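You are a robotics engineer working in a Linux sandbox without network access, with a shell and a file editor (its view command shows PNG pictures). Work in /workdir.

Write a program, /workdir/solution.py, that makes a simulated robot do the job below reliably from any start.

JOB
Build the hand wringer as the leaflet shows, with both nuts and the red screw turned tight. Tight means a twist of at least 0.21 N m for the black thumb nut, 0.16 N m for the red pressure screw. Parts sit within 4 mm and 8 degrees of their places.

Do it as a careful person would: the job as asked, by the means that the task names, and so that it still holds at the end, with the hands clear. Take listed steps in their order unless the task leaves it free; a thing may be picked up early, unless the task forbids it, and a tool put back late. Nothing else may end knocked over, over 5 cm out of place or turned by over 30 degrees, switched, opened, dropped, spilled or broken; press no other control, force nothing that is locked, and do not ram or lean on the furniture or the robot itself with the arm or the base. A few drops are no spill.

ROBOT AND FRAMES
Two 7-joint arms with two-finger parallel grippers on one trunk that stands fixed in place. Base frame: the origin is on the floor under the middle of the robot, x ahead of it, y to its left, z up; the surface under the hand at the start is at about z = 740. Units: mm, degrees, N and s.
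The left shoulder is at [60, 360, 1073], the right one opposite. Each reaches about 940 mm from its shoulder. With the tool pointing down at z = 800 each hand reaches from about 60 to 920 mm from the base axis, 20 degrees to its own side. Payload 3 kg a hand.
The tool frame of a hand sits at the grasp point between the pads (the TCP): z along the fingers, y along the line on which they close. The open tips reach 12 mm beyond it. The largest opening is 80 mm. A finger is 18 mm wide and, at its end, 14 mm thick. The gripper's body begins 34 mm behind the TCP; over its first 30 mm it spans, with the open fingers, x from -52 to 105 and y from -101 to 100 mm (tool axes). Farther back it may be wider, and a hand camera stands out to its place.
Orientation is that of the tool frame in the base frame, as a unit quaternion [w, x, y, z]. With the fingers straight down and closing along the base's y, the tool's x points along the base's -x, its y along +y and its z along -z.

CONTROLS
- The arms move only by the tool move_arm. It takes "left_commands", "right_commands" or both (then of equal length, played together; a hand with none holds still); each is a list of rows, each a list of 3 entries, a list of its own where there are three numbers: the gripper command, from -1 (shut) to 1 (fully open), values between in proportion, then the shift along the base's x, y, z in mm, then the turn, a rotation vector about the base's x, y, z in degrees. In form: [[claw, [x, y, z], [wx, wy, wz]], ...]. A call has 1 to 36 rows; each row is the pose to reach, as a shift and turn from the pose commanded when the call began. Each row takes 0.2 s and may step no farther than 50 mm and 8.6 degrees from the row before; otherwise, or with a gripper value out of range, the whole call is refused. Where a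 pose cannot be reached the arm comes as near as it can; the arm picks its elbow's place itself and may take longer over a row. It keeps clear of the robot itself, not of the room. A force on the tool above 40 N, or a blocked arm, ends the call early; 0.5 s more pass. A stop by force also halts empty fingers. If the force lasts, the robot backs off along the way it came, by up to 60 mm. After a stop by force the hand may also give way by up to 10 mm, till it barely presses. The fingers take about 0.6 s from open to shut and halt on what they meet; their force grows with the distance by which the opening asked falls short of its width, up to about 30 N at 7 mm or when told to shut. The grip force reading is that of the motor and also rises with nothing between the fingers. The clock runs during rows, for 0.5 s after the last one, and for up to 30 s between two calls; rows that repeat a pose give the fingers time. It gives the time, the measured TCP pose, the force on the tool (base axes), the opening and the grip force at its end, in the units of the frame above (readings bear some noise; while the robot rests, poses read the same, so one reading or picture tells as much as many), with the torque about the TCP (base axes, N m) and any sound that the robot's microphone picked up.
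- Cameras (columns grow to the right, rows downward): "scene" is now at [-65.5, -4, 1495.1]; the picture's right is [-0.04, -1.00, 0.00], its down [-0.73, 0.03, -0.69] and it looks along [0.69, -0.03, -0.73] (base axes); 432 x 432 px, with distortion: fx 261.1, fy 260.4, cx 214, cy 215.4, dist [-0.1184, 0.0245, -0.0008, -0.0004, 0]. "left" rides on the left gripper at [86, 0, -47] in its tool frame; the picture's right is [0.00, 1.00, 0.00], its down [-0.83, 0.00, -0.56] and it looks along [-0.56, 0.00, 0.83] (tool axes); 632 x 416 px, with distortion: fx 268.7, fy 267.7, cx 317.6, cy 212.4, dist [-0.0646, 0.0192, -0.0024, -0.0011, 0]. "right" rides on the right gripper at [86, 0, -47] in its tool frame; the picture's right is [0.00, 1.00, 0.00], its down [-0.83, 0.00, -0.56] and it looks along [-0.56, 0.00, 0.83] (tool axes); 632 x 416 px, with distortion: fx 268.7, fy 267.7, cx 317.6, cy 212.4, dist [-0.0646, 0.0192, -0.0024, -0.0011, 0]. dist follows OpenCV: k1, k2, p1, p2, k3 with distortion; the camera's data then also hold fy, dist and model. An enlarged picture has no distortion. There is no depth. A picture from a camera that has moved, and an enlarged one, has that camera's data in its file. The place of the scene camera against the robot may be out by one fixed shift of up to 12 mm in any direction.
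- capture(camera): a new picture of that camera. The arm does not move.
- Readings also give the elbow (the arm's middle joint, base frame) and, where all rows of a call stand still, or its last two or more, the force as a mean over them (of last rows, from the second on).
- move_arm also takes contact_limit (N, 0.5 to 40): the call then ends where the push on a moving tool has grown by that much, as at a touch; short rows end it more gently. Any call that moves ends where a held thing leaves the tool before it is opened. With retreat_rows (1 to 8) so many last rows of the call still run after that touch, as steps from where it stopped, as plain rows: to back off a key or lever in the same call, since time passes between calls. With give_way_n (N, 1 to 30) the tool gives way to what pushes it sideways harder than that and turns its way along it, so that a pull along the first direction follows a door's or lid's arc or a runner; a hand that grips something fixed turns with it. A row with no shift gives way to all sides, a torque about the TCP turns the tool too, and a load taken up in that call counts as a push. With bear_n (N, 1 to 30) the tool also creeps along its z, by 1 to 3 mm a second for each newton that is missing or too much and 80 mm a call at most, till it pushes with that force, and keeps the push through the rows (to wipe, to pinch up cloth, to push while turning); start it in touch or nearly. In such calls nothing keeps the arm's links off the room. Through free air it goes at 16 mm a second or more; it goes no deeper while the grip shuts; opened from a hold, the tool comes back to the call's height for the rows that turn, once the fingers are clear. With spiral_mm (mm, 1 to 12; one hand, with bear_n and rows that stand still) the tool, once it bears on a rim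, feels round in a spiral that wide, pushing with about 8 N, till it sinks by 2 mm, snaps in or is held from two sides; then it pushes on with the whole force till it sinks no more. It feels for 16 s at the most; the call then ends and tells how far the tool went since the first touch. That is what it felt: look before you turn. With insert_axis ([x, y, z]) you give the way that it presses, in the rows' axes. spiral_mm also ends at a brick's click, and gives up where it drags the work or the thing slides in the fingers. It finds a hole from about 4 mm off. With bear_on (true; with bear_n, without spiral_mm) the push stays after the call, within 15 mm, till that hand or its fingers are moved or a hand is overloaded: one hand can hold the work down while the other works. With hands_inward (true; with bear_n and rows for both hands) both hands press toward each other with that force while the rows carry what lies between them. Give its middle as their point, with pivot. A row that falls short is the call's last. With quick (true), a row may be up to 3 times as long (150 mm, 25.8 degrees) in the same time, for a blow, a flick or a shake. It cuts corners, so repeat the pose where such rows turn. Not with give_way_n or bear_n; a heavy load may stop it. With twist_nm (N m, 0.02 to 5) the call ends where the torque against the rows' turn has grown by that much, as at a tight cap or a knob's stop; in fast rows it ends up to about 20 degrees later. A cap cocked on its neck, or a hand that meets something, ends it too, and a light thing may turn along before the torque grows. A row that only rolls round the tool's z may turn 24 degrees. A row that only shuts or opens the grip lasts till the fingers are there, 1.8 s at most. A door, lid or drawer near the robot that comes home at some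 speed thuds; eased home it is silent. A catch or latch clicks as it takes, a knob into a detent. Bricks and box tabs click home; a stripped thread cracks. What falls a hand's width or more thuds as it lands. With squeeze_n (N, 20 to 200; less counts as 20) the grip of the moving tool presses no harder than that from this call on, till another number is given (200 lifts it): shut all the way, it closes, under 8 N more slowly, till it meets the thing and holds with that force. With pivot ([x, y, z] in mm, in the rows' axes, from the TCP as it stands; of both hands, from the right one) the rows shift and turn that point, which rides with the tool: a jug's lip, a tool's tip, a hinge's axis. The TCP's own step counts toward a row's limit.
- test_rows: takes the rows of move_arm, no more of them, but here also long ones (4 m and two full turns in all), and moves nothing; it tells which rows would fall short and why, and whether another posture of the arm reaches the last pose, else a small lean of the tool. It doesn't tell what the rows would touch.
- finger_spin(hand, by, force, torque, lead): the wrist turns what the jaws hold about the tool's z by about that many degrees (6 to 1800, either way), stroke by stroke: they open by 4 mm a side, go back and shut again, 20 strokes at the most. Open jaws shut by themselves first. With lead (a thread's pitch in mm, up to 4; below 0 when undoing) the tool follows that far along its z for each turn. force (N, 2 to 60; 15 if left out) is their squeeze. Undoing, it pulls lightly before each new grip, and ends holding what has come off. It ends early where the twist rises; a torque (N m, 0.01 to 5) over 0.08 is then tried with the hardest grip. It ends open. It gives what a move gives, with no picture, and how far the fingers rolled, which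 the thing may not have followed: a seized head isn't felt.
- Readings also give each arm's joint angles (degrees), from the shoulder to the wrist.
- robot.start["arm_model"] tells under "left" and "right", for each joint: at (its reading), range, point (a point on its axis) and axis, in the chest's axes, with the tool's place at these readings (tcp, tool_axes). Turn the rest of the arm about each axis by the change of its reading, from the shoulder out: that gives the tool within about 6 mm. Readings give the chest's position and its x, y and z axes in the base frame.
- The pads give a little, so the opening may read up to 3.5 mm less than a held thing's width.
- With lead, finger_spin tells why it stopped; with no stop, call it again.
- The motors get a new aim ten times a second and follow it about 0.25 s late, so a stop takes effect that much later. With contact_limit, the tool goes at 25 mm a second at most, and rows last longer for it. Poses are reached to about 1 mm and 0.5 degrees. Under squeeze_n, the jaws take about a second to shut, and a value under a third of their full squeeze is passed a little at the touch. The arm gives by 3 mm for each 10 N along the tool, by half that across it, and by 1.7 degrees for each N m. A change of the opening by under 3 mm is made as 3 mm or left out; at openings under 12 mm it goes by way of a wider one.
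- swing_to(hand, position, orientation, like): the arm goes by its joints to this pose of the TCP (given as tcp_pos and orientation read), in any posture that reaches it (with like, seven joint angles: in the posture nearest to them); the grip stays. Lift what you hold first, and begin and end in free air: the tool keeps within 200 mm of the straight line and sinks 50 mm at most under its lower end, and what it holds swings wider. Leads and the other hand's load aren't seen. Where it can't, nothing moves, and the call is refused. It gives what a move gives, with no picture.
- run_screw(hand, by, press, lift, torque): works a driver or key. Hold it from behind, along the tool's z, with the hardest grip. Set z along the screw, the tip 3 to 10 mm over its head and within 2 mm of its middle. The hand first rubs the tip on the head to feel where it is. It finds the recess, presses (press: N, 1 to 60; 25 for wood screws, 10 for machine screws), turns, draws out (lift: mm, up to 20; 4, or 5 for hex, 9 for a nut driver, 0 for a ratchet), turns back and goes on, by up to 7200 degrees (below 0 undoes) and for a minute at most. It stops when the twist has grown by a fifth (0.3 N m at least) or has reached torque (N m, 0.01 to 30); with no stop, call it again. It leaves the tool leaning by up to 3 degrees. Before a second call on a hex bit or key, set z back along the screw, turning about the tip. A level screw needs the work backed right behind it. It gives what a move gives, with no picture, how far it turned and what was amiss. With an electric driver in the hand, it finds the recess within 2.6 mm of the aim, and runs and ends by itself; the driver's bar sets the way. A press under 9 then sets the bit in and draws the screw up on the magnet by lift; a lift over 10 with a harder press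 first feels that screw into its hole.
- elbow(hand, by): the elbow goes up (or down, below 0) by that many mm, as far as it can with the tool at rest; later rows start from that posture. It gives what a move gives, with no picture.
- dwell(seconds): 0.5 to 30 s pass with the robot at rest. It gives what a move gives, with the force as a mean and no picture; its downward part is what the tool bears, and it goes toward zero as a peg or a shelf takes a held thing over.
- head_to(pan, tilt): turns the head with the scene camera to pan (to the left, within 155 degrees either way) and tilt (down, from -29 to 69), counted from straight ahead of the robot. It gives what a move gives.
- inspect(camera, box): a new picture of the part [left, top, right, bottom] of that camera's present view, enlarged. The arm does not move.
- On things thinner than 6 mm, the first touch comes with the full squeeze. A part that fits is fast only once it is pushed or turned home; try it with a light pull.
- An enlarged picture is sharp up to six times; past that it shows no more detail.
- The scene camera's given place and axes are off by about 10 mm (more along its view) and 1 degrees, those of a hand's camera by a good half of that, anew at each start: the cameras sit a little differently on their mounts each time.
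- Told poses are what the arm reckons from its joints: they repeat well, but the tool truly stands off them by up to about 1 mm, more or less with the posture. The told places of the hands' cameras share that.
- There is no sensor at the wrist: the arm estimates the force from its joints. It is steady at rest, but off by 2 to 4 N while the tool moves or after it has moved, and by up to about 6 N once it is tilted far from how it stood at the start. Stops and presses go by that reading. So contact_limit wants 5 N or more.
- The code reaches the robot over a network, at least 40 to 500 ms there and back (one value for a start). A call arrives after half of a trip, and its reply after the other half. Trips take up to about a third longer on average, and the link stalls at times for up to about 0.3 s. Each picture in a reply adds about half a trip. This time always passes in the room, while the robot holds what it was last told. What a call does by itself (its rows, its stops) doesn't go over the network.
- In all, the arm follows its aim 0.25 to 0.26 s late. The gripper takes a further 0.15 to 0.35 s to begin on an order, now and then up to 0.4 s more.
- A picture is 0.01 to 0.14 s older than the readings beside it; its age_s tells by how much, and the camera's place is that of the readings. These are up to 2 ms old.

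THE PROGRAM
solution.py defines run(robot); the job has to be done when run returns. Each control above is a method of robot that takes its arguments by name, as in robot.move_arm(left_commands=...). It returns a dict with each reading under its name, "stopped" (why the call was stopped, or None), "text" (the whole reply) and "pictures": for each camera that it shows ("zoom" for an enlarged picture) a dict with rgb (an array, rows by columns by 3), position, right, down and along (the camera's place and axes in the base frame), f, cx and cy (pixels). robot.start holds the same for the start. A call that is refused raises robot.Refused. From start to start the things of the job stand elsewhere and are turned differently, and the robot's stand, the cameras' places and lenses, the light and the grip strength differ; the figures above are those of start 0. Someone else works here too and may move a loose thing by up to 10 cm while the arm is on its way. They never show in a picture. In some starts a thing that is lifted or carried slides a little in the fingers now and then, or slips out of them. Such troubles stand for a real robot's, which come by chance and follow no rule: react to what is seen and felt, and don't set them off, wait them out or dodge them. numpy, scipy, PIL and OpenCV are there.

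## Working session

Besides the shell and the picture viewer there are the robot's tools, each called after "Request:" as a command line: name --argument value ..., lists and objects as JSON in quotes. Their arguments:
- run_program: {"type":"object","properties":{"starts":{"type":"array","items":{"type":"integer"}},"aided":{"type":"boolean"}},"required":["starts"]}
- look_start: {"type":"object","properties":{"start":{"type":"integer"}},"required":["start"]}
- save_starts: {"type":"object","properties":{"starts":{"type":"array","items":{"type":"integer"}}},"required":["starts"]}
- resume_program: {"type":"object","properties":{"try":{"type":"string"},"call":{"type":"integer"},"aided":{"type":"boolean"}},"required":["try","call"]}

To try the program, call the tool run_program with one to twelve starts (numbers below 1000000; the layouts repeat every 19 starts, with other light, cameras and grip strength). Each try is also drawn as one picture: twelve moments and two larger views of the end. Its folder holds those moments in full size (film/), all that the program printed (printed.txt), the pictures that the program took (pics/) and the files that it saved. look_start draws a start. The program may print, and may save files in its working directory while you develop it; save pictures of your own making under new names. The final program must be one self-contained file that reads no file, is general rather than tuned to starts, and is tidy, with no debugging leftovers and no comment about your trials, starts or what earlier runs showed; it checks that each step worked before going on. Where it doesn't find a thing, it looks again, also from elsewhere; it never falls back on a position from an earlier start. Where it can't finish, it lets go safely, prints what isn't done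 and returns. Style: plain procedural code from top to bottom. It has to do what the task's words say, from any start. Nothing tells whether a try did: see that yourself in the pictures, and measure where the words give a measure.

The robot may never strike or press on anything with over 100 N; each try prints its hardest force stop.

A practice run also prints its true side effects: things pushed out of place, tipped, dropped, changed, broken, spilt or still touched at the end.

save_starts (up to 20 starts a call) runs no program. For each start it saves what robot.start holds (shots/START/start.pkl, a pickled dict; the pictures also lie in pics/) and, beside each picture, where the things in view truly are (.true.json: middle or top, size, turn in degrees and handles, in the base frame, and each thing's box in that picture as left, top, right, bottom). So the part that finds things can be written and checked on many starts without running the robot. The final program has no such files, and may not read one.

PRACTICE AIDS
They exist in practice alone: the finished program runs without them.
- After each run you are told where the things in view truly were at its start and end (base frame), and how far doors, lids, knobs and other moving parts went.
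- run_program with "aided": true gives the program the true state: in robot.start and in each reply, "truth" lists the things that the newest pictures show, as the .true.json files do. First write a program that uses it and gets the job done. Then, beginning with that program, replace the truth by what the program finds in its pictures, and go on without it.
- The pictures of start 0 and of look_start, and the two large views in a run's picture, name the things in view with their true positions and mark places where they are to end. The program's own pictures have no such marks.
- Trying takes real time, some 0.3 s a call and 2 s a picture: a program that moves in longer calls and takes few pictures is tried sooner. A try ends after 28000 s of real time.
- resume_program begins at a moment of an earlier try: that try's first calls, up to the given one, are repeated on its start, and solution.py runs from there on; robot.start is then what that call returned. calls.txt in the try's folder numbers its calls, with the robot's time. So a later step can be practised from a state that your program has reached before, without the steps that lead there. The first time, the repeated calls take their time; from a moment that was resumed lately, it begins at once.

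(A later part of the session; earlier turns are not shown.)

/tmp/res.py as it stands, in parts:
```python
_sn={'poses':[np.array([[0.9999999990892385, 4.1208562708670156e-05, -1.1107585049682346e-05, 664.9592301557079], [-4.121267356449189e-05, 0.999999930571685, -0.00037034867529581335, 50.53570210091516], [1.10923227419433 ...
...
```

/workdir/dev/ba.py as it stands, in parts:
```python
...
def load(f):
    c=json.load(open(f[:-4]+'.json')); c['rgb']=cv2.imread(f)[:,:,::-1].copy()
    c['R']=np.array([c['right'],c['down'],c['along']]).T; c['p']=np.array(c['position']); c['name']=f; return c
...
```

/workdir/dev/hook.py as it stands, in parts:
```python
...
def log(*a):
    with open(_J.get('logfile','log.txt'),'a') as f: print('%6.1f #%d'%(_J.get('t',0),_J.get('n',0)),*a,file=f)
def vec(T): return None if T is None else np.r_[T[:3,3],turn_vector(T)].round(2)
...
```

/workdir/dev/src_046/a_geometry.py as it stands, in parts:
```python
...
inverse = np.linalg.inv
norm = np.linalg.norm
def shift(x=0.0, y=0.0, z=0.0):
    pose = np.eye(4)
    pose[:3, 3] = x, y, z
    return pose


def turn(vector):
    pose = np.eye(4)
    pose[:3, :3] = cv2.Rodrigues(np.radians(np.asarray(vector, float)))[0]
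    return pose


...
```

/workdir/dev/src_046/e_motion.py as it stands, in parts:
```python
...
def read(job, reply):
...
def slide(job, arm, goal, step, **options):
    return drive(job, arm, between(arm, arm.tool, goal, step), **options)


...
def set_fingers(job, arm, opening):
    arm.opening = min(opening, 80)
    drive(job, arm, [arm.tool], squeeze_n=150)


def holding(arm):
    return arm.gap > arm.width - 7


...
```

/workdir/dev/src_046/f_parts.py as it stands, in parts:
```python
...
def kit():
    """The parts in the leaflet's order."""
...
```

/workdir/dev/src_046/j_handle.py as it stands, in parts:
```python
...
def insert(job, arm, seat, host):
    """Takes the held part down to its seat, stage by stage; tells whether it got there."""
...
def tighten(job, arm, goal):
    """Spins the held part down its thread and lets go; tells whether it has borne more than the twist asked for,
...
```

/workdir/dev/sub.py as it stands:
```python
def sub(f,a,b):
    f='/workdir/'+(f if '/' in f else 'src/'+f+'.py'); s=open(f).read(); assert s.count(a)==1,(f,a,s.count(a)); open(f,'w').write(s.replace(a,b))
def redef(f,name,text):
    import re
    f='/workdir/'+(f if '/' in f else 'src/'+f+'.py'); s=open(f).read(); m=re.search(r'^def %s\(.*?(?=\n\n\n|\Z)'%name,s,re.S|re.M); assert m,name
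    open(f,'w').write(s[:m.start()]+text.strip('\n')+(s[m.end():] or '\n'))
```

```bash
cd /workdir; cat src/i_plan.py; cat dev/res.py; grep -h "finger_spin" runs/04[16]_*/log.txt | sed -E 's/.* o [0-9.]+ [0-9.]+ ?//' | sort | uniq -c
```

```text
# ---------------------------------------------------------------- choosing a grip

def plan(job, part, holds, goals, goal_costs, play=None):
    """The cheapest way to take a part from where it lies to one of the goals, or None.
    With a play, the fingers need room to open by that much at the goal."""
    land, best = terrain(job, part), None
    picks = np.array([part.pose @ same @ grip.start for grip in holds for same in part.alike])
    openings = np.repeat([(grip.opening, grip.width) for grip in holds], len(part.alike), axis=0)
    for arm in job.arms:
        costs = stance_cost(land, arm, picks, *openings.T).reshape(len(holds), -1)
        costs += max(0, -arm.side * part.pose[1, 3] - 60) / 100 + np.array([[grip.cost] for grip in holds])
        for k in np.argsort(costs.min(1)):
            if costs[k].min() >= (best.cost if best else np.inf):
                break
            grip = holds[k]
            tools = goals @ grip.pose
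            totals = costs[k].min() + goal_costs(land, arm, tools)
            totals += stance_cost(land, arm, tools, *([] if play is None else [grip.width + play]))
            if totals.min() < (best.cost if best else np.inf):
                best = Record(cost=totals.min(), arm=arm, grip=grip, same=part.alike[costs[k].argmin()],
                              goal=goals[totals.argmin()])
    return best


def spin_cost(land, arm, tools):
    """How awkward a stroke of half a turn is from each tool pose."""
    return np.max([stance_cost(land, arm, tools @ turn(a * Z)) for a in (0, 60, 120, 180)], axis=0)


def plan_seating(job, part, seat):
    goals = np.array([shift(z=part.drop) @ seat @ same for same in part.alike + [turn(a * Y) for a in part.rolls]])

    def goal_costs(land, arm, tools):
        costs = 2.0 * (np.arange(len(tools)) >= len(part.alike))
        if part.pitch:
            same_side = (tools[:, :3, 0] @ -X).clip(0)
            costs += 2 * same_side + 0.4 * spin_cost(land, arm, tools).clip(0, 5)
        return costs

    return plan(job, part, part.grips, goals, goal_costs, 0 if part.small else None)


def resting_places(job, part):
    """Poses in which a part can be put down, on a free patch or where it was easy to take, and their costs:
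    upright is cheapest, then lying with its top away from the robot."""
    land, floor = terrain(job, part), job.frame.pose[2, 3]
    room = cv2.distanceTransform(np.uint8(land.maps[..., 0] < floor + 8), cv2.DIST_L2, 3)
    flat = cv2.distanceTransform(np.uint8(np.abs(land.maps[..., 0] - floor) < 3), cv2.DIST_L2, 3)
    back = 80 if part.small else 190
    spots = apply(job.frame.pose, list(product(range(-170, back + 1, 15), range(-400, 401, 20), [0])))
    columns, rows = (spots[:, :2] - land.origin).round().astype(int).T
    merits = room[rows, columns].clip(0, 130) + 4 * flat[rows, columns].clip(0, 45) - np.abs(spots[:, 1]) / 8
    if part.small:
        spots = [spots[np.argmax(merits - 1000 * (side * spots[:, 1] < 40))] for side in (1, -1)]
        leans = [0 * X] + [a * axis for axis, a in product((X, Y), (12, -12, 22, -22))]
    else:
        spots, leans = spots[np.argsort(-room[rows, columns])[:60:3]], [0 * Y, 58 * Y, -58 * Y]
    goals, costs, body = [], [], skin(part.shape, 10)
    for spot, rest, lean, spin in product(spots, part.rests, leans, ALL_ROUND[::2]):
        pose = spin @ turn(lean) @ rest @ shift(*-part.shape.middle)
        goals.append(shift(*spot) @ pose)
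        costs.append(angle(rest[:3, 2], Z) / 6 + norm(lean) / 8 + 2 * (1 - pose[0, 2])
                     + norm(spot - middle(part)) / 200)
    goals = np.array(goals)
    sunk = headroom(land, goals, body)
    goals[:, 2, 3] -= sunk[:, 0]
    lowest = (goals[:, 2, :3] @ body.T).min(1) + goals[:, 2, 3]
    costs = np.where(lowest + sunk[:, 0] - sunk[:, -1] < floor + 8, costs + (lowest - floor).clip(0) / 2, np.inf)
    return np.array([*goals, *part.homes]), np.append(costs, [20 * part.small] * len(part.homes))


def makeshift_grips(part, seed):
    """Several variants of each grip, turned by a few degrees, which the closing fingers square up again,
    and on a long part moved towards an end."""
    reach = max(0, part.shape.solids[0].corners[:, 1].max() - 42)
    limits = np.array([9, 6, 7.5, 0]) if part.small else np.array([4, 12, 2, reach])
    changes = np.random.default_rng(seed).uniform(-limits, limits, (max(4 * len(part.grips), 900), 4))
    return [Record(**dict(vars(grip), pose=shift(y=change[3]) @ grip.pose @ turn(change[1] * Y),
                          start=shift(y=change[3]) @ grip.start @ turn(change[:3]),
                          cost=grip.cost + abs(change[0]) / 5 + abs(change[3]) / 10))
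            for grip, change in zip(cycle(part.grips), changes)]


def plan_regrip(job, part):
    """How to move a part to a free patch of the board, if need be out of a tight corner; or None."""
    goals, costs = resting_places(job, part)
    goals, costs = goals[costs <= costs.min() + 100], costs[costs <= costs.min() + 100]
    # Nothing is gained by putting it down much as it lies now.
    costs += [8 * np.exp(-(norm(misfit(part, goal)) / 60) ** 2) for goal in goals]
    move = plan(job, part, part.grips, goals, lambda *_: costs, 14)
    for seed in range(4):
        move = move or plan(job, part, makeshift_grips(part, seed), goals, lambda *_: costs, 14)
    return move


def plan_turnover(job, part):
    """How to turn a long part over: it is taken by one end, stood on the other and lowered, so that it swivels
    between the fingers. Gives a move, with the tool's arc and the place where the part ends, or None."""
    places, costs = resting_places(job, part)
    usable = (costs <= costs.min() + 100) & (places[:, 2, 2] > 0.9)
    flip, end, moves = upside_down(part.shape), part.shape.high[1], []
    top = flip if part.pose[2, 2] < 0 else UPRIGHT
    shares = np.linspace(0, 1, 60)
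    stands = [shift(z=10 * share) @ turn_about(-end * Y, 66 * (1 - share) * X) @ flip @ top for share in shares]
    for tilt in (46, 54, 62, 70):
        holds = grips([top @ across(flip[2, 3] / 2 + 4, [end - 18])[0]], part.grips[0].width, [tilt], (2, 7))
        arc = np.array([stand @ holds[0].pose @ turn((180 - tilt) * share * Y) for stand, share in zip(stands, shares)])
        arc = inverse(arc[0]) @ arc

        def goal_costs(land, arm, tools):
            stances = [stance_cost(land, arm, tools @ step, holds[0].opening) for step in arc[14::15]]
            return costs[usable] + np.max(stances, axis=0)

        move = plan(job, part, holds, places[usable] @ stands[0], goal_costs) if usable.any() else None
        if move is not None:
            move.arc, move.place = arc, move.goal @ inverse(stands[0])
            moves.append(move)
    return min(moves, key=lambda move: move.cost, default=None)


def plan_spin(job, part):
    """How to take a threaded part from straight above."""
    land = terrain(job, part)
    grip = min(part.grips, key=lambda grip: grip.cost + angle(grip.pose[:3, 2], -Z) - 0.4 * grip.pose[2, 3])
    tools = part.pose @ np.array(part.alike) @ grip.pose
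    costs = np.array([spin_cost(land, arm, tools) + norm(arm.tool[:3, 3] - part.pose[:3, 3]) / 500 for arm in job.arms])
    side, k = np.unravel_index(costs.argmin(), costs.shape)
    return Record(arm=job.arms[side], grip=grip, same=part.alike[k]) if np.isfinite(costs.min()) else None


# res.py run n tag nkinds : builds a solution.py that goes on from a snapshot; resume at the printed call
exec(open('/workdir/dev/snap.py').read())
r=Run(sys.argv[1]); sn=r.at(int(sys.argv[2]),sys.argv[3]); st=dict(r.R[0][2]); st['pictures']={c:dict(p,rgb=p['rgb'].shape) for c,p in st['pictures'].items()}
def plain(x):
    if isinstance(x,np.ndarray): return 'np.array(%r)'%x.tolist()
    if isinstance(x,dict): return '{'+','.join('%r:%s'%(k,plain(v)) for k,v in x.items())+'}'
    if isinstance(x,(list,tuple)): return '['+','.join(map(plain,x))+']'
    return repr(x.item() if isinstance(x,np.generic) else x)
open('/tmp/res.py','w').write('''
_sn,_st=%s,%s
_su=set_up
def set_up(robot):
    for p in _st['pictures'].values(): p['rgb']=np.full(p['rgb'],128,np.uint8)
    job=_su(Record(start=_st)); job.robot=robot; return job
def get_to_know(job):
    sn=_sn
    for b,p in zip(job.bodies,sn['poses']): b.pose=p
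    for b,p in zip(job.parts,sn['seats']): b.seat=p
    job.leaflet.shape=leaflet_shape(sn['leaf'])
    for a,v in zip(job.arms,sn['arms']): vars(a).update(v)
    for c,v in zip((job.scene,job.arms[0].camera,job.arms[1].camera),sn['cams']): c.mount,c.gain,c.place=v
    order(job,'dwell',seconds=0.5)
    for k in job.kit: k.seats=k.seats[sum(p.seat is not None for p in job.parts if p.name==k.name):]
    job.kit=[k for k in job.kit if k.seats][:%s]
'''%(plain(sn),plain(st),sys.argv[4]))
os.system('python3 /workdir/dev/mk.py /tmp/res.py'); print('snapshot at',sn['n'],r.R[sn['n']][2].get('time_s'))
    118 
      1 the grip shut on nothing
      2 the jaws are shut, and hold nothing
     76 the twist at the wrist rose to the torque asked for
```

```bash
cd /workdir; cat > /tmp/q.py <<'E'
import pickle,sys
f=open('runs/046_start468/rec.pkl','rb'); R=[]
while True:
    try: R.append(pickle.load(f))
    except EOFError: break
for n in (731,732,733,734,746,747,748,749,760,761,762,763,764,804):
    c,k,r=R[n]
    print(n,c,r['time_s'],r.get('right_tcp_pos'),r.get('right_joint angles'),r.get('right_elbow'),r.get('right_opening'),r.get('right_contact_force'),r.get('right_moment'))
print(R[762][1]); print(R[762][2]['text']); print(R[747][2]['text']); print(R[776][2]['text'])
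E
python3 /tmp/q.py
```

```text
Traceback (most recent call last):
  File "/tmp/q.py", line 8, in <module>
    print(n,c,r['time_s'],r.get('right_tcp_pos'),r.get('right_joint angles'),r.get('right_elbow'),r.get('right_opening'),r.get('right_contact_force'),r.get('right_moment'))
              ~^^^^^^^^^^
KeyError: 'time_s'
```

```bash
cd /workdir; sed -i "s/r\['time_s'\]/r.get('time_s')/" /tmp/q.py; python3 /tmp/q.py
```

```text
731 inspect None None None None None None None
732 finger_spin 1445.5 [492.8, -178.0, 977.4] [4.6, -6.1, 18.2, 140.4, 3.1, 45.4, 95.8] [102.0, -331.2, 1396.1] 41.7 [1.2, 0.3, 0.3] [0.02, 0.17, -0.13]
733 move_arm 1446.3 [492.7, -178.0, 977.4] [4.6, -6.1, 18.2, 140.4, 3.1, 45.4, 95.8] [102.0, -331.2, 1396.1] 41.7 [1.2, 0.4, 0.1] [0.01, 0.17, -0.12]
734 move_arm 1450.9 [492.8, -177.3, 978.0] [13.2, -5.8, 9.7, 140.3, 1.2, 45.5, -59.7] [105.0, -335.1, 1396.1] 41.7 [-0.5, 0.2, -0.3] [0.08, -0.1, -0.14]
746 move_arm 1464.7 [491.4, -176.7, 978.8] [14.6, -5.8, 8.7, 140.0, 0.1, 46.4, -82.5] [105.1, -335.8, 1395.9] 41.0 [0.1, 1.2, -0.7] [-0.06, 0.0, -0.03]
747 finger_spin 1506.2 [492.9, -178.4, 976.8] [6.4, -5.8, 16.3, 140.2, 2.3, 45.7, 95.9] [103.9, -331.9, 1394.9] 41.7 [-1.5, 0.7, -1.3] [0.01, 0.04, -0.07]
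748 move_arm 1507.0 [492.9, -178.4, 976.8] [6.4, -5.8, 16.3, 140.2, 2.3, 45.7, 95.9] [103.9, -331.9, 1394.9] 41.7 [-1.5, 0.6, -1.3] [0.04, 0.04, -0.09]
749 move_arm 1511.7 [492.6, -177.1, 976.9] [14.6, -5.6, 8.5, 140.1, 0.4, 45.8, -59.1] [106.0, -336.0, 1395.2] 41.7 [-0.1, 0.4, -1.1] [-0.03, -0.1, 0.08]
760 move_arm 1524.0 [491.9, -177.0, 975.9] [14.2, -5.4, 8.8, 140.1, 1.1, 46.0, -50.9] [107.1, -335.2, 1395.0] 40.6 [1.3, 1.6, -0.5] [0.01, 0.15, -0.08]
761 move_arm 1525.7 [492.4, -177.3, 975.8] [15.7, -5.4, 7.3, 140.1, 0.4, 45.9, -82.8] [107.1, -336.1, 1394.8] 40.6 [0.9, -0.5, -0.9] [0.13, 0.25, -0.12]
762 finger_spin 1569.9 [471.8, -187.1, 970.0] [12.1, -8.1, 10.9, 143.7, 1.7, 46.1, -1.1] [91.9, -336.9, 1397.0] 0.0 [-0.2, 0.4, -1.1] [0.02, 0.15, -0.08]
763 move_arm 1571.1 [471.8, -187.1, 970.0] [12.1, -8.1, 10.9, 143.7, 1.7, 46.1, -1.1] [91.9, -336.9, 1397.0] 40.6 [-0.2, 0.3, -1.3] [0.03, 0.13, -0.08]
764 move_arm 1573.4 [483.2, -195.4, 970.9] [14.6, -6.7, 7.1, 142.0, -0.9, 46.8, -52.8] [101.0, -339.1, 1396.0] 40.6 [-1.2, -4.9, -0.6] [0.04, 0.06, -0.17]
804 finger_spin 1639.3 [495.1, -177.4, 975.1] [14.8, -4.9, 8.1, 139.6, 0.5, 45.9, -42.8] [109.9, -335.1, 1395.0] 42.9 [-0.6, -0.6, -0.1] [0.16, 0.05, 0.02]
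{'hand': 'right', 'by': 720, 'lead': 1, 'force': 25, 'torque': 0.31}
time_s: 1569.9
left_tcp_pos: [400.3, 480.1, 1099.9]
left_orientation: [0.001, 0.501, 0.866, -0.002]
left_contact_force: [-1.4, 2.6, -0.7]
left_mean force: [-1.42, 2.64, -0.75]
left_moment: [-0.37, -0.14, -0.08]
left_opening: 80.0
left_grip_force: 0.0
left_joint angles: [-9.1, -35.2, -9.1, 147.4, -5.4, 67.7, -74.6]
left_elbow: [-56.0, 355.1, 1377.9]
right_tcp_pos: [471.8, -187.1, 970.0]
right_orientation: [-0.015, -0.197, 0.98, -0.005]
right_contact_force: [-0.2, 0.4, -1.1]
right_mean force: [-0.26, 0.39, -1.34]
right_moment: [0.02, 0.15, -0.08]
right_opening: 0.0
right_grip_force: 18.4
right_joint angles: [12.1, -8.1, 10.9, 143.7, 1.7, 46.1, -1.1]
right_elbow: [91.9, -336.9, 1397.0]
chest position: [-0.0, -0.1, 1072.8]
chest axes: [[1.0, 0.0, 0.0], [0.0, 1.0, 0.0], [0.0, 0.0, 1.0]]
head pan, tilt: [-0.1, 46.9]
fingers rolled: 540.0
strokes: 4
stopped: the grip shut on nothing
time_s: 1506.2
left_tcp_pos: [400.3, 480.1, 1099.9]
left_orientation: [0.001, 0.501, 0.866, -0.002]
left_contact_force: [-2.0, 1.0, 0.2]
left_mean force: [-2.06, 1.02, 0.22]
left_moment: [-0.15, -0.25, 0.0]
left_opening: 80.0
left_grip_force: 0.1
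left_joint angles: [-9.2, -35.2, -9.1, 147.4, -5.4, 67.7, -74.6]
left_elbow: [-56.0, 355.1, 1377.9]
right_tcp_pos: [492.9, -178.4, 976.8]
right_orientation: [-0.001, 0.608, 0.794, -0.003]
right_contact_force: [-1.5, 0.7, -1.3]
right_mean force: [-1.57, 0.51, -1.32]
right_moment: [0.01, 0.04, -0.07]
right_opening: 41.7
right_grip_force: 0.2
right_joint angles: [6.4, -5.8, 16.3, 140.2, 2.3, 45.7, 95.9]
right_elbow: [103.9, -331.9, 1394.9]
chest position: [-0.0, -0.1, 1072.8]
chest axes: [[1.0, 0.0, 0.0], [0.0, 1.0, 0.0], [0.0, 0.0, 1.0]]
head pan, tilt: [-0.1, 46.9]
fingers rolled: 720.0
strokes: 5
time_s: 1589.8
left_tcp_pos: [400.4, 480.0, 1100.3]
left_orientation: [0.0, 0.501, 0.866, -0.003]
left_contact_force: [-4.1, 2.6, 1.8]
left_mean force: [-4.17, 2.57, 1.74]
left_moment: [-0.28, -0.29, -0.05]
left_opening: 80.0
left_grip_force: 0.0
left_joint angles: [-9.1, -35.2, -9.1, 147.4, -5.5, 67.8, -74.6]
left_elbow: [-56.0, 355.1, 1377.9]
right_tcp_pos: [486.5, -199.4, 971.7]
right_orientation: [-0.023, -0.603, 0.797, -0.009]
right_contact_force: [-0.1, -0.7, -2.9]
right_mean force: [-0.88, -1.69, -2.72]
right_moment: [0.13, 0.08, -0.34]
right_opening: 0.0
right_grip_force: 14.9
right_joint angles: [14.2, -6.4, 6.9, 141.6, -1.3, 47.0, -52.3]
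right_elbow: [102.2, -338.9, 1395.8]
chest position: [-0.0, -0.1, 1072.8]
chest axes: [[1.0, 0.0, 0.0], [0.0, 1.0, 0.0], [0.0, 0.0, 1.0]]
head pan, tilt: [-0.1, 46.9]
stops so far: 1, the hardest at 45 N
fingers rolled: 0.0
strokes: 0
stopped: the jaws are shut, and hold nothing
```

```bash
cd /workdir; cat > /tmp/e.py <<'E'
import sys
sys.path.insert(0,'dev')
from sub import sub
sub('j_handle','''    """Spins the held part down its thread and lets go; tells whether it has borne more than the twist asked for,
    going by the mean of two readings."""''','''    """Spins the held part down its thread and lets go; tells whether it has borne more than the twist asked for,
    going by the mean of two readings. A hand that has come off the part is drawn straight up."""''')
sub('j_handle','''            turns += max(reply['fingers rolled'] / 360, 1)
            set_fingers(job, arm, arm.width + 14)
        else:
            turns += 0.5
        slide(job, arm, shift(z=max(lowest - start[2, 3], -turns * part.pitch)) @ start, 3)
''','''            turns += max(reply['fingers rolled'] / 360, 1)
            if not holding(arm) or norm((arm.tool - start)[:2, 3]) > 6:
                break
            set_fingers(job, arm, arm.width + 14)
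        else:
            turns += 0.5
        if not slide(job, arm, shift(z=max(lowest - start[2, 3], -turns * part.pitch)) @ start, 3, contact_limit=18):
            break
''')
E
python3 /tmp/e.py; cat dev/snap.py; cat dev/hook2.py; cat dev/mk.py
```

```text
exec(open('/workdir/dev/k1.py').read().split("if sys.argv[0]")[0])
import os
class Run:
    def __init__(s,name):
        s.name=name; s.d='/workdir/runs/'+name; s.R=records(s.d); s.S=pickle.load(open(s.d+'/snaps.pkl','rb'))
        files=[x for x in sorted(glob.glob(s.d+'/pics/*.png'),key=lambda x:int(os.path.basename(x).split('_')[0])) if 'zoom' in x]
        s.files=dict(zip([i for i,r in enumerate(s.R) if r[0]=='inspect'],files))
        st=s.R[0][2]
        for p in st['pictures'].values(): p['rgb']=cv2.imdecode(p['rgb'],1) if p['rgb'].ndim<3 else p['rgb']
        s.job=set_up(Record(start=st))
    def restore(s,sn):
        job=s.job
        for b,p in zip(job.bodies,sn['poses']): b.pose=p
        for b,p in zip(job.parts,sn['seats']): b.seat=p
        job.leaflet.shape=leaflet_shape(sn['leaf'])
        for a,v in zip(job.arms,sn['arms']):
            vars(a).update(v); a.held=None if v['held'] is None else job.bodies[v['held']]
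        for c,v in zip((job.scene,job.arms[0].camera,job.arms[1].camera),sn['cams']): c.mount,c.gain,c.place=v
        return job,job.bodies[sn['part']],job.arms[sn['arm']=='right']
    def at(s,n,tag=None): return [x for x in s.S if x['n']<=n and tag in(None,x['tag'])][-1]
    def picture(s,i):
        job=s.job; cam=dict(scene=job.scene,left=job.arms[0].camera,right=job.arms[1].camera)[s.R[i][1]['camera']]
        for j in range(max(0,i-6),i+1): read(job,s.R[j][2])
        robot=[b for a in job.arms for b in hand_bodies(a.tool,a.gap)+[Record(shape=FOREARM,pose=forearm_now(a))]]
        p=make_picture(loadpic(s.files[i]),cam.mount,cam.gain,robot); p.cam=cam.name; p.n=i; return p
    def pictures(s,sn,most=9):
        nxt=min([x['n'] for x in s.S if x['n']>sn['n']]+[1e9])
        return [s.picture(i) for i in sorted(s.files) if sn['n']<i<=nxt][:most]
    def rel(s,T): return vec(inverse(s.job.frame.pose)@T).round(1)
def crop(p,part,bodies,size=200,targets=None,pad=1.7):
    u=project(p,corners(part)); c=(u.min(0)+u.max(0))/2; h=np.ptp(u,axis=0).max()*pad/2; sc=size/2/h
    im=draw(p,[part] if targets is None else targets,bodies,sc); return cv2.getRectSubPix(im,(size,size),tuple(map(float,(c+.5)*sc)))
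def label(im,t): cv2.putText(im,str(t),(2,12),0,0.42,(0,255,255),1); return im
_wrap('support',lambda r,*a:_J.update(sup=round(float(r),2)))
_wrap('find_leaflet',lambda r,job,arm:log('leaflet',r,rel(job.leaflet.pose)))
_wrap('take_stock',lambda r,job,p:log('stock',_J['dt'],[(p.name[:9],None if p.pose is None else rel(p.pose)[:3].round().tolist()) for p in job.parts if p.seat is None]))
_wrap('look_closely',lambda r,job,part:log('look',part.name,r,rel(part.pose),_J['sup'],_J['dt']))
_wrap('plan',lambda r,job,part,*a:log('plan',part.name,*((None,) if r is None else (r.arm.name,round(r.cost,1),'w',r.grip.width,r.grip.opening,'pick',rel(part.pose@r.same@r.grip.pose@DOWN),'put',rel(r.goal@r.grip.pose@DOWN))),_J['dt']))
_wrap('grasp',lambda r,job,part,m:log('grasp',r,m.arm.gap,rel(part.pose),_J['sup']))
_wrap('measure',lambda r,job,arm,h:log('  measure',r,rel(arm.held.pose),'tool in part',vec(inverse(arm.hold)@DOWN).round(1),_J['sup'],_J['dt']))
_wrap('insert',lambda r,job,arm,*a:log('insert',r,arm.gap))
_wrap('put_down',lambda r,*a:log('put down'))
_wrap('twist_borne',lambda r,job,arm,*a:log('  borne',round(r,2),arm.moment[2],arm.joints[6],arm.tool[2,3]))
_wrap('recognise',lambda r,*a:_J.update(sup=round(float(r[0]),2)))
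_wrap('tighten',lambda r,*a:log('tighten',r))
_wrap('install',lambda r,job,part,seat:log('DONE',part.name,np.round(misfit(part,job.frame.pose@seat),1)))
_wrap('find_crank',lambda r,job,roller:log('find crank',r,rel(roller.pose),_J['dt']))
_wrap('look_afresh',lambda r,*a:log('AFRESH'))
_wrap('turn_over',lambda r,job,part,m:log('TURNED',rel(part.pose),rel(m.arm.tool@DOWN)))
_wrap('looks_smooth',lambda r,*a:r and log('SMOOTH'))
_wrap('search_aslant',lambda r,*a:log('aslant',r[0],rel(r[1]),_J['dt']))
_wrap('survey_frame',lambda r,*a:log('survey frame'))
_wrap('hang_crank',lambda r,job,*a:job.parts[1].seat is not None and log('  crank',rel(job.parts[1].pose)[4],'frame',vec(job.frame.pose)[[0,1,5]]))
def _snap(tag,part=None,arm=None):
    job=_J['job']
    _J.setdefault('snaps',[]).append(dict(tag=tag,n=_J.get('n',0),part=next((k for k,b in enumerate(job.bodies) if b is part),None),arm=arm and arm.name,poses=[b.pose for b in job.bodies],seats=[p.seat for p in job.parts],leaf=job.leaflet.shape.high[1],
        arms=[{k:v for k,v in vars(a).items() if k not in('camera','held','balked')}|dict(held=next((k for k,b in enumerate(job.bodies) if b is a.held),None),balked=list(a.balked)) for a in job.arms],
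        cams=[(c.mount,c.gain,c.place) for c in (job.scene,job.arms[0].camera,job.arms[1].camera)]))
def _before(name,fn):
    if name not in globals(): return
    g=globals()[name]
    def f(*a,**k): fn(*a,**k); return g(*a,**k)
    globals()[name]=f
_before('measure',lambda job,arm,*a:_snap('measure',arm.held,arm))
_before('look_closely',lambda job,part,*a:_snap('look',part))
_before('grasp',lambda job,part,m:_snap('grasp',part,m.arm))
_before('plan_seating',lambda job,part,*a:_snap('plan',part))
_before('look_on_board',lambda job,part,*a:_snap('everywhere',part))
_before('look_on_frame',lambda job,part,*a:_snap('onframe',part))
_before('look_on_table',lambda job,part,*a:_snap('ontable',part))
_wrap('look_on_frame',lambda r,job,part:log('on frame',r))
_wrap('look_on_table',lambda r,job,part:log('on table',r))
def _save():
    with open(_J.get('dir','.')+'/snaps.pkl','wb') as f: _pk.dump(_J.get('snaps',[]),f)
_wrap('lift',lambda r,job,arm:r or log('LIFT FAILED'))
import glob,sys,os
s=''.join(open(f).read() for f in sorted(glob.glob('/workdir/src/*.py')))
for f in sys.argv[1:]:
    if f!='clean': s+=open(f).read()
if 'clean' not in sys.argv:
    s+=open('/workdir/dev/hook.py').read().replace('#MORE',open('/workdir/dev/hook2.py').read() if os.path.exists('/workdir/dev/hook2.py') else '')
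open('/workdir/solution.py','w').write(s.rstrip()+'\n'); compile(s,'s','exec'); print(len(s.split('\n')),'lines')
```

```bash
cd /workdir; cat > /tmp/q2.py <<'E'
import pickle,sys,glob,numpy as np
out=[]
for d in sorted(glob.glob('runs/04[16]_*')):
    try: f=open(d+'/rec.pkl','rb')
    except Exception: continue
    R=[]
    while True:
        try: R.append(pickle.load(f))
        except EOFError: break
    last={}
    for n,(c,k,r) in enumerate(R):
        if c=='finger_spin':
            h=k['hand']; p=np.array(r[h+'_tcp_pos'])
            out.append((np.linalg.norm((p-last[h])[:2]),(p-last[h])[2],r[h+'_opening'],d,n,r['stopped']))
        for h in('left','right'):
            if h+'_tcp_pos' in r: last[h]=np.array(r[h+'_tcp_pos'])
out.sort(key=lambda x:-x[0])
for o in out[:14]: print(o)
print(len(out),np.percentile([o[0] for o in out],[50,90,99]), sorted(set(round(o[2]) for o in out)))
E
python3 /tmp/q2.py
```

```text
(np.float64(22.812277396174153), np.float64(-5.7999999999999545), 0.0, 'runs/046_start468', 762, 'the grip shut on nothing')
(np.float64(5.412947441089753), np.float64(-0.5), 42.9, 'runs/046_start468', 804, 'the twist at the wrist rose to the torque asked for')
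(np.float64(4.570557952810578), np.float64(0.0), 0.0, 'runs/046_start468', 776, 'the jaws are shut, and hold nothing')
(np.float64(2.7313000567495416), np.float64(-1.7999999999999545), 41.6, 'runs/046_start463', 608, None)
(np.float64(2.549509756796368), np.float64(-1.1000000000000227), 42.2, 'runs/046_start469', 709, None)
(np.float64(2.507987240796891), np.float64(-3.199999999999932), 42.2, 'runs/041_start443', 598, None)
(np.float64(2.420743687382023), np.float64(-1.8000000000000682), 41.9, 'runs/041_start439', 615, 'the twist at the wrist rose to the torque asked for')
(np.float64(2.408318915758438), np.float64(-1.599999999999909), 42.4, 'runs/046_start465', 669, None)
(np.float64(2.408318915758425), np.float64(-4.199999999999932), 59.7, 'runs/041_start443', 823, 'the twist at the wrist rose to the torque asked for')
(np.float64(2.280350850198255), np.float64(-0.10000000000002274), 42.8, 'runs/046_start473', 782, 'the twist at the wrist rose to the torque asked for')
(np.float64(2.2671568097509396), np.float64(-2.0), 41.7, 'runs/046_start468', 747, None)
(np.float64(2.202271554554569), np.float64(-2.7000000000000455), 42.2, 'runs/041_start438', 708, None)
(np.float64(2.0880613017821124), np.float64(-0.7999999999999545), 42.6, 'runs/041_start443', 613, 'the twist at the wrist rose to the torque asked for')
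(np.float64(2.022374841615668), np.float64(-1.6000000000000227), 42.2, 'runs/041_start443', 583, None)
197 [0.82462113 1.66524862 4.60425353] [0, 41, 42, 43, 58, 59, 60]
```

```bash
cd /workdir; python3 dev/res.py 046_start468 731 measure 9; cat >> /tmp/res.py <<'E'
_g=get_to_know
def get_to_know(job):
    robot=job.robot; o=order
    globals()['order']=lambda job,c,**k: read(job,robot.start)
    held=[a['held'] for a in _sn['arms']]
    for a in _sn['arms']: a['held']=None
    _g(job); globals()['order']=o
    arm=job.arms[1]; part=job.bodies[held[1]]; arm.held=part
    seat=job.kit[0].seats[0]
    host=next((other for other in job.parts if other.name == part.host), job.frame)
    goal=host.pose @ (seat if host is job.frame else inverse(host.seat) @ seat)
    log('test', part.name, vec(goal), vec(arm.tool))
    tighten(job,arm,goal)
E
python3 dev/mk.py /tmp/res.py; grep -n "read(job" src/*.py | head; awk 'length>120' src/*.py
```

```text
2007 lines
snapshot at 729 1403.5
2020 lines
src/e_motion.py:135:def read(job, reply):
src/e_motion.py:148:    read(job, reply)
src/g_survey.py:14:    read(job, robot.start)
```

Request:
resume_program --try "046_start468" --call 761

```text
start 468: the program ran to its end; ended at 2057 s after 218 calls; force stops 0; side effects: none; picture: runs/047_start468/film.png
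truly, at the start (base frame, mm): drip gutter middle [425.0, -485.0, 761.0], turned 0.0 degrees; crank roller middle [344.0, -72.0, 765.0], turned -90.0 degrees; plain roller middle [425.0, 176.0, 770.0], turned 0.0 degrees; bearing block middle [600.0, 350.0, 764.0], turned -90.0 degrees; red spring middle [600.0, 230.0, 761.0], turned -90.0 degrees; apron board middle [420.0, 265.0, 759.0], turned 0.0 degrees; bearing block middle [600.0, 290.0, 764.0], turned -90.0 degrees; red spring middle [600.0, 175.0, 761.0], turned -90.0 degrees; apron board middle [420.0, 347.0, 759.0], turned 0.0 degrees; black pressure beam middle [425.0, -310.0, 761.0], turned 0.0 degrees; green top bar middle [425.0, -392.0, 766.0], turned 0.0 degrees; black thumb nut middle [603.0, -275.0, 756.0], turned -9.0 degrees; black thumb nut middle [607.0, -418.0, 756.0], turned 175.0 degrees; red pressure screw middle [595.0, -480.0, 784.0], turned -90.0 degrees; wringer frame middle [515.0, -50.0, 860.0], turned -90.0 degrees; blue work board middle [450.0, -70.0, 747.0], turned -90.0 degrees
truly, at the end (base frame, mm): drip gutter middle [514.0, -50.0, 772.0], turned 90.0 degrees; crank roller middle [517.0, -87.0, 805.0], turned -90.0 degrees; plain roller middle [514.0, -50.0, 869.0], turned 90.0 degrees; bearing block middle [515.0, -178.0, 889.0], turned -90.0 degrees; red spring middle [515.0, -178.0, 906.0], turned -71.0 degrees; apron board middle [577.0, -50.0, 838.0], turned -90.0 degrees; bearing block middle [515.0, 79.0, 889.0], turned 90.0 degrees; red spring middle [517.0, 79.0, 906.0], turned -69.0 degrees; apron board middle [452.0, -51.0, 838.0], turned -90.0 degrees; black pressure beam middle [516.0, -49.0, 925.0], turned 90.0 degrees; green top bar middle [516.0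, -50.0, 956.0], turned 90.0 degrees; black thumb nut middle [538.0, 78.0, 968.0], turned -131.0 degrees; black thumb nut middle [492.0, -178.0, 968.0], turned -140.0 degrees; red pressure screw middle [516.0, -50.0, 964.0], turned -3.0 degrees; screw holder middle [595.0, -480.0, 769.0], turned -90.0 degrees
The wringer is built.
```

```bash
cd /workdir; head -40 runs/047_start468/log.txt | cut -c1-200
```

```text
   0.0 #0 test thumb nut [ 492.9  -176.92  958.51    0.1    -0.06   -0.02] [ 492.3  -177.2   975.9   142.67 -108.43    0.  ]
1574.8 #1     finger_spin right [493.3, -177.5, 974.2] F [-0.9, -0.8, -1.6] o 41.7 652.0 the twist at the wrist rose to the torque asked for
1588.2 #11   borne 0.35 -0.28 -83.0 974.6
1599.2 #21   borne 0.37 -0.2 -81.6 974.6
1602.6 #23 tighten True
1611.5 #28     elbow right [19.7, -21.5, 8.4, 143.9, -5.7, 50.2, 50.8] 
1611.5 #29 look thumb nut True [ -22.5 -127.7  211.4   -0.     0.1  104.8] 0.78 1.7
1620.1 #32     elbow right [43.6, -11.2, -20.1, 136.6, -4.9, 54.2, -138.2] 
1626.6 #35 grasp True 27.3 [ -23.4 -128.2  211.4   -0.     0.1  105. ] 0.63
1639.6 #36     finger_spin right [491.1, -176.7, 976.8] F [1.2, 0.0, -0.5] o 42.5 15.0 the twist at the wrist rose to the torque asked for
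1650.9 #46   borne 0.31 -0.08 -140.3 976.5
1661.9 #56   borne 0.37 -0.04 -140.4 977.1
1664.7 #58 tighten True
1667.8 #61     elbow right [38.5, -15.3, -14.1, 135.9, -9.7, 55.0, -130.0] 
1673.0 #64 look thumb nut True [ -22.6 -128.   211.4   -0.     0.1  107.2] 0.68 2.1
1673.0 #64 DONE thumb nut [0.4 0.1]
1681.1 #68 find crank True [-0.  -0.2 78.2 -0.3 -5.3 -0.1] 2.5
1681.1 #68 plan crank roller right 20.5 w 17.6 31.6 pick [   5.9 -198.    28.5   34.1  -11.8   83.4] put [   1.1 -198.    28.2   37.9   -7.6   81.6] 0.3
1695.4 #73 grasp True 17.9 [-1.5 -0.4 78.2 -0.3 -5.3  0.3] 0.7
1708.0 #80 find crank True [-0.5 -0.4 78.2 -0.2 -5.3 -0.1] 2.7
1708.0 #80 plan crank roller right 20.5 w 17.6 31.6 pick [   5.4 -198.1   28.4   34.1  -11.9   83.4] put [   0.6 -198.1   28.    37.9   -7.7   81.6] 0.3
1725.2 #86 grasp True 17.9 [-1.1 -0.4 78.2 -0.2 -5.3  0.1] 0.65
1737.9 #93 find crank True [-0.6 -0.2 78.1 -0.2 -5.2 -0. ] 2.7
1737.9 #93 plan crank roller right 20.5 w 17.6 31.6 pick [   5.4 -197.9   28.1   34.2  -11.8   83.4] put [   0.7 -197.9   27.8   38.    -7.7   81.6] 0.3
1747.2 #96     elbow right [20.4, 15.8, -15.8, 130.1, 43.8, 56.1, -113.3] 
1755.8 #100 grasp True 17.9 [-1.   0.  78.1 -0.2 -5.2  0.1] 0.72
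1768.4 #107 find crank True [-0.8 -0.2 78.1 -0.2 -5.  -0.1] 2.7
1768.4 #107 plan crank roller right 20.5 w 17.6 31.6 pick [   4.8 -197.8   28.    34.4  -11.7   83.3] put [   0.3 -197.8   27.7   38.    -7.7   81.5] 0.3
1785.3 #113 grasp True 17.9 [-1.6 -0.2 78.1 -0.2 -5.   0.2] 0.71
1798.0 #120 find crank True [-0.6 -0.2 78.1 -0.2 -5.  -0.1] 2.7
1798.0 #120 plan crank roller right 20.5 w 17.6 31.6 pick [   5.  -197.8   28.2   34.3  -11.7   83.3] put [   0.5 -197.8   27.8   38.    -7.7   81.5] 0.3
1814.9 #126 grasp True 17.9 [-1.1 -0.2 78.1 -0.2 -5.   0. ] 0.72
1827.4 #133 find crank True [-0.6 -0.1 78.2 -0.3 -5.  -0.2] 2.8
1827.4 #133 plan crank roller right 20.5 w 17.6 31.6 pick [   4.6 -197.9   28.6   34.3  -11.6   83.2] put [   0.1 -197.9   28.3   37.9   -7.7   81.4] 0.3
1836.8 #136     elbow right [20.9, 15.7, -16.4, 130.5, 44.3, 55.8, -113.4] 
1845.5 #140 grasp True 17.9 [-1.6 -0.7 78.2 -0.3 -5.   0. ] 0.68
1850.4 #143   crank 0.2 frame [515.67 -49.06  -0.02]
1857.2 #146     elbow right [-3.6, 14.9, -9.2, 125.6, -1.8, 45.1, -31.4] 
1863.3 #150 look pressure screw True [  79.5 -430.6    3.8   -0.1   -0.   -90. ] 0.98 1.3
1863.3 #150 plan pressure screw right 0.3 w 39 53 pick [  79.6 -430.5   61.8   -0.1    0.1   30. ] put [  0.9  -0.3 248.5  -0.2  -0.1 119.8] 0.8
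```

```bash
cd /workdir; tail -n +41 runs/047_start468/log.txt | cut -c1-200; echo; grep -h "find crank" runs/046_*/log.txt | wc -l; for d in runs/046_*; do echo $d $(grep "find crank" $d/log.txt | sed -E 's/.*\[ *(.*)\].*/\1/' | awk '{printf "%s ", $5}'); done
```

```text
1878.1 #156 grasp True 38.6 [  80.  -430.6    3.8   -0.1   -0.   -90.2] 0.99
1888.1 #161   measure True [  1.9  -0.  252.8   0.2  -0.5 119. ] tool in part [ 0.4  0.1 58.6  0.1  0.4  0.7] 0.85 0.4
1891.5 #164   measure True [  1.6   0.2 223.6  -0.6  -0.2 118.7] tool in part [ 0.5  0.3 58.4  0.2  0.5  1. ] 0.88 0.3
1893.0 #167   measure True [  0.2  -0.9 223.4  -0.    0.1 118.7] tool in part [ 0.6  0.3 58.6  0.2  0.4  1.1] 0.86 0.3
1894.5 #170   measure True [  1.2   0.2 223.2  -0.1   0.1 118.7] tool in part [ 0.5  0.3 58.7  0.3  0.5  1. ] 0.87 0.3
1899.0 #174   measure True [  0.6   0.  190.4   0.1   0.1 119. ] tool in part [ 0.1  0.3 58.6  0.2  0.4  0.8] 0.76 0.3
1899.0 #174 insert True 38.6
1942.1 #175     finger_spin right [516.1, -50.0, 992.1] F [-0.2, -0.4, -1.2] o 58.9 720.0 
1961.8 #189   borne 0.0 -0.02 -83.1 993.5
2011.7 #190     finger_spin right [516.0, -49.8, 989.8] F [-0.2, -0.7, -0.6] o 59.7 672.0 the twist at the wrist rose to the torque asked for
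2020.3 #196   borne 0.29 0.11 -82.7 989.4
2026.7 #202   borne 0.61 -0.05 -82.3 990.0
2029.6 #204 tighten True
2039.1 #210 look pressure screw True [  0.8  -0.3 182.9   0.    0.1 117.1] 0.85 1.9
2039.1 #210 DONE pressure screw [0.9 0.1]
2049.0 #214 find crank True [ 0.2 -0.2 78.1 -0.3 -4.3  0. ] 2.6
2049.0 #214   crank -4.3 frame [515.67 -49.06  -0.02]
2053.2 #216     elbow left [-8.9, -35.4, -9.4, 147.5, -5.6, 67.8, -74.5] 
2057.1 #218     elbow right [-6.2, -36.0, -11.7, 147.9, -7.2, 67.4, -72.9] 
2057.1 #218 end cpu 35.425464424

66
runs/046_start460 81.1 44.5 10.6 11.4 6.9 3.4 2.8
runs/046_start461 31.6 11.8 11. -1.4 -1.9
runs/046_start462 30. -0.8 12. 7.4 2. 2.2
runs/046_start463 -11.2 -9.9 -8.2 -7.7 -1.2 -1.
runs/046_start464 -12.2 -10.4 -8.4 0.4 -9.1 0.9
runs/046_start465 -1. -11.9 1.8 3.5
runs/046_start466 29. 12. -5. -0.5 0.6
runs/046_start467 1.7 -10.9 -1.4 -1.
runs/046_start468 30. -1.2 -6.3 -5.9 -6. -5.4 -0.3 0.1
runs/046_start469 28.6 11.8 11.6 1.2 1.8
runs/046_start473 -12.7 -10.3 -8.4 -7.4 -1.7 -1.4
runs/046_start492 -0.4 -11.8 -1.7 -1.9
```

```bash
cd /workdir; python3 - <<'E'
s=open('/tmp/res.py').read()
s=s.replace("[:9]","[:1]")
s=s.replace("    tighten(job,arm,goal)\n","""    arm.tool=shift(492.3,-177.2,975.9)@turn(np.array([142.67,-108.43,0]))
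    def once(job,c,**k):
        globals()['order']=o; read(job,robot.start); return {'fingers rolled':540}
    globals()['order']=once
    tighten(job,arm,goal)
    log('after',vec(arm.tool),arm.gap)
    job.kit[0].name=job.kit[0].name
def hang_crank(job,t): return True
""")
open('/tmp/res.py','w').write(s)
E
tail -22 /tmp/res.py | cut -c1-150; python3 dev/mk.py /tmp/res.py
```

```text
    for k in job.kit: k.seats=k.seats[sum(p.seat is not None for p in job.parts if p.name==k.name):]
    job.kit=[k for k in job.kit if k.seats][:1]
_g=get_to_know
def get_to_know(job):
    robot=job.robot; o=order
    globals()['order']=lambda job,c,**k: read(job,robot.start)
    held=[a['held'] for a in _sn['arms']]
    for a in _sn['arms']: a['held']=None
    _g(job); globals()['order']=o
    arm=job.arms[1]; part=job.bodies[held[1]]; arm.held=part
    seat=job.kit[0].seats[0]
    host=next((other for other in job.parts if other.name == part.host), job.frame)
    goal=host.pose @ (seat if host is job.frame else inverse(host.seat) @ seat)
    log('test', part.name, vec(goal), vec(arm.tool))
    arm.tool=shift(492.3,-177.2,975.9)@turn(np.array([142.67,-108.43,0]))
    def once(job,c,**k):
        globals()['order']=o; read(job,robot.start); return {'fingers rolled':540}
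    globals()['order']=once
    tighten(job,arm,goal)
    log('after',vec(arm.tool),arm.gap)
    job.kit[0].name=job.kit[0].name
def hang_crank(job,t): return True
2027 lines
```

Request:
resume_program --try "046_start468" --call 762

```text
start 468: the program ran to its end; ended at 1646 s after 41 calls; force stops 0; side effects: none; picture: runs/048_start468/film.png
truly, at the start (base frame, mm): drip gutter middle [425.0, -485.0, 761.0], turned 0.0 degrees; crank roller middle [344.0, -72.0, 765.0], turned -90.0 degrees; plain roller middle [425.0, 176.0, 770.0], turned 0.0 degrees; bearing block middle [600.0, 350.0, 764.0], turned -90.0 degrees; red spring middle [600.0, 230.0, 761.0], turned -90.0 degrees; apron board middle [420.0, 265.0, 759.0], turned 0.0 degrees; bearing block middle [600.0, 290.0, 764.0], turned -90.0 degrees; red spring middle [600.0, 175.0, 761.0], turned -90.0 degrees; apron board middle [420.0, 347.0, 759.0], turned 0.0 degrees; black pressure beam middle [425.0, -310.0, 761.0], turned 0.0 degrees; green top bar middle [425.0, -392.0, 766.0], turned 0.0 degrees; black thumb nut middle [603.0, -275.0, 756.0], turned -9.0 degrees; black thumb nut middle [607.0, -418.0, 756.0], turned 175.0 degrees; red pressure screw middle [595.0, -480.0, 784.0], turned -90.0 degrees; wringer frame middle [515.0, -50.0, 860.0], turned -90.0 degrees; blue work board middle [450.0, -70.0, 747.0], turned -90.0 degrees
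truly, at the end (base frame, mm): drip gutter middle [515.0, -50.0, 772.0], turned 90.0 degrees; crank roller middle [517.0, -86.0, 805.0], turned -90.0 degrees; plain roller middle [514.0, -49.0, 869.0], turned 90.0 degrees; bearing block middle [515.0, -178.0, 889.0], turned -90.0 degrees; red spring middle [516.0, -178.0, 906.0], turned -71.0 degrees; apron board middle [577.0, -49.0, 838.0], turned -90.0 degrees; bearing block middle [515.0, 79.0, 889.0], turned 90.0 degrees; red spring middle [517.0, 79.0, 906.0], turned -69.0 degrees; apron board middle [453.0, -51.0, 838.0], turned -90.0 degrees; black pressure beam middle [516.0, -49.0, 925.0], turned 90.0 degrees; green top bar middle [515.0, -50.0, 956.0], turned 89.0 degrees; black thumb nut middle [538.0, 78.0, 968.0], turned -131.0 degrees; black thumb nut middle [493.0, -178.0, 968.0], turned -135.0 degrees; red pressure screw middle [595.0, -480.0, 784.0], turned -90.0 degrees; screw holder middle [595.0, -480.0, 769.0], turned -90.0 degrees
Not done: pressure screw
```

```bash
cd /workdir; cut -c1-200 runs/048_start468/log.txt; python3 dev/mk.py clean; awk 'length>120' solution.py; python3 -m pyflakes solution.py 2>&1 | head; grep -n -i -E "start[s ]*[0-9]|trial[s]? showed|debug|_J\b|log\(" solution.py | head
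```

```text
   0.0 #0 test thumb nut [ 492.9  -176.92  958.51    0.1    -0.06   -0.02] [ 471.6  -187.    970.1    35.13 -174.78    1.07]
1572.1 #1 tighten False
1572.1 #1 after [ 471.2  -187.   1024.7    35.13 -174.78    1.07] 0.0
1579.8 #6 look thumb nut True [ -21.3 -127.9  211.3   -0.     0.1  106.8] 0.72 2.5
1589.2 #10 grasp True 26.9 [ -23.5 -127.9  211.3   -0.     0.1  106.6] 0.67
1605.0 #11     finger_spin right [492.9, -177.7, 975.9] F [-1.5, 0.5, -1.3] o 42.1 160.0 the twist at the wrist rose to the torque asked for
1622.2 #24   borne 0.32 -0.08 -129.0 977.1
1627.1 #29   borne 0.43 -0.04 -128.7 976.5
1630.5 #31 tighten True
1639.2 #36     elbow right [4.1, -26.1, 18.6, 147.6, 11.1, 47.3, -5.1] 
1639.2 #37 look thumb nut True [ -22.4 -128.3  212.7   -0.     0.1  104.7] 0.72 2.4
1639.2 #37 DONE thumb nut [0.8 0.1]
1639.2 #37   crank -1.2 frame [515.67 -49.06  -0.02]
1639.2 #37   crank -1.2 frame [515.67 -49.06  -0.02]
1642.8 #39     elbow left [-9.2, -35.4, -9.2, 147.5, -5.5, 67.8, -74.6] 
1646.3 #41     elbow right [-3.7, -36.2, -13.8, 147.7, -8.9, 67.8, -71.6] 
1646.3 #41 end cpu 6.620070749
1899 lines
python3.13: No module named pyflakes
276:# Mean and spread of log(red / green) and log(blue / green) for each colour, after white balance.
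283:    logs = np.log(rgb + 8)
489:        ground += shown * np.dstack([likeness(rgb, c) for c in colours] + [edge_field(np.log(rgb + 25), 0.07)])
596:    picture.field = edge_field(cv2.GaussianBlur(np.log(picture.rgb + 25), (0, 0), 1), 0.04) * unknown[..., None]
667:        grey = np.log(sample(picture.rgb, project(picture, grid)).mean(2) + 20)
1203:    greys = [np.log(picture.levels[1][..., 0] + 20) for picture in pictures]
```

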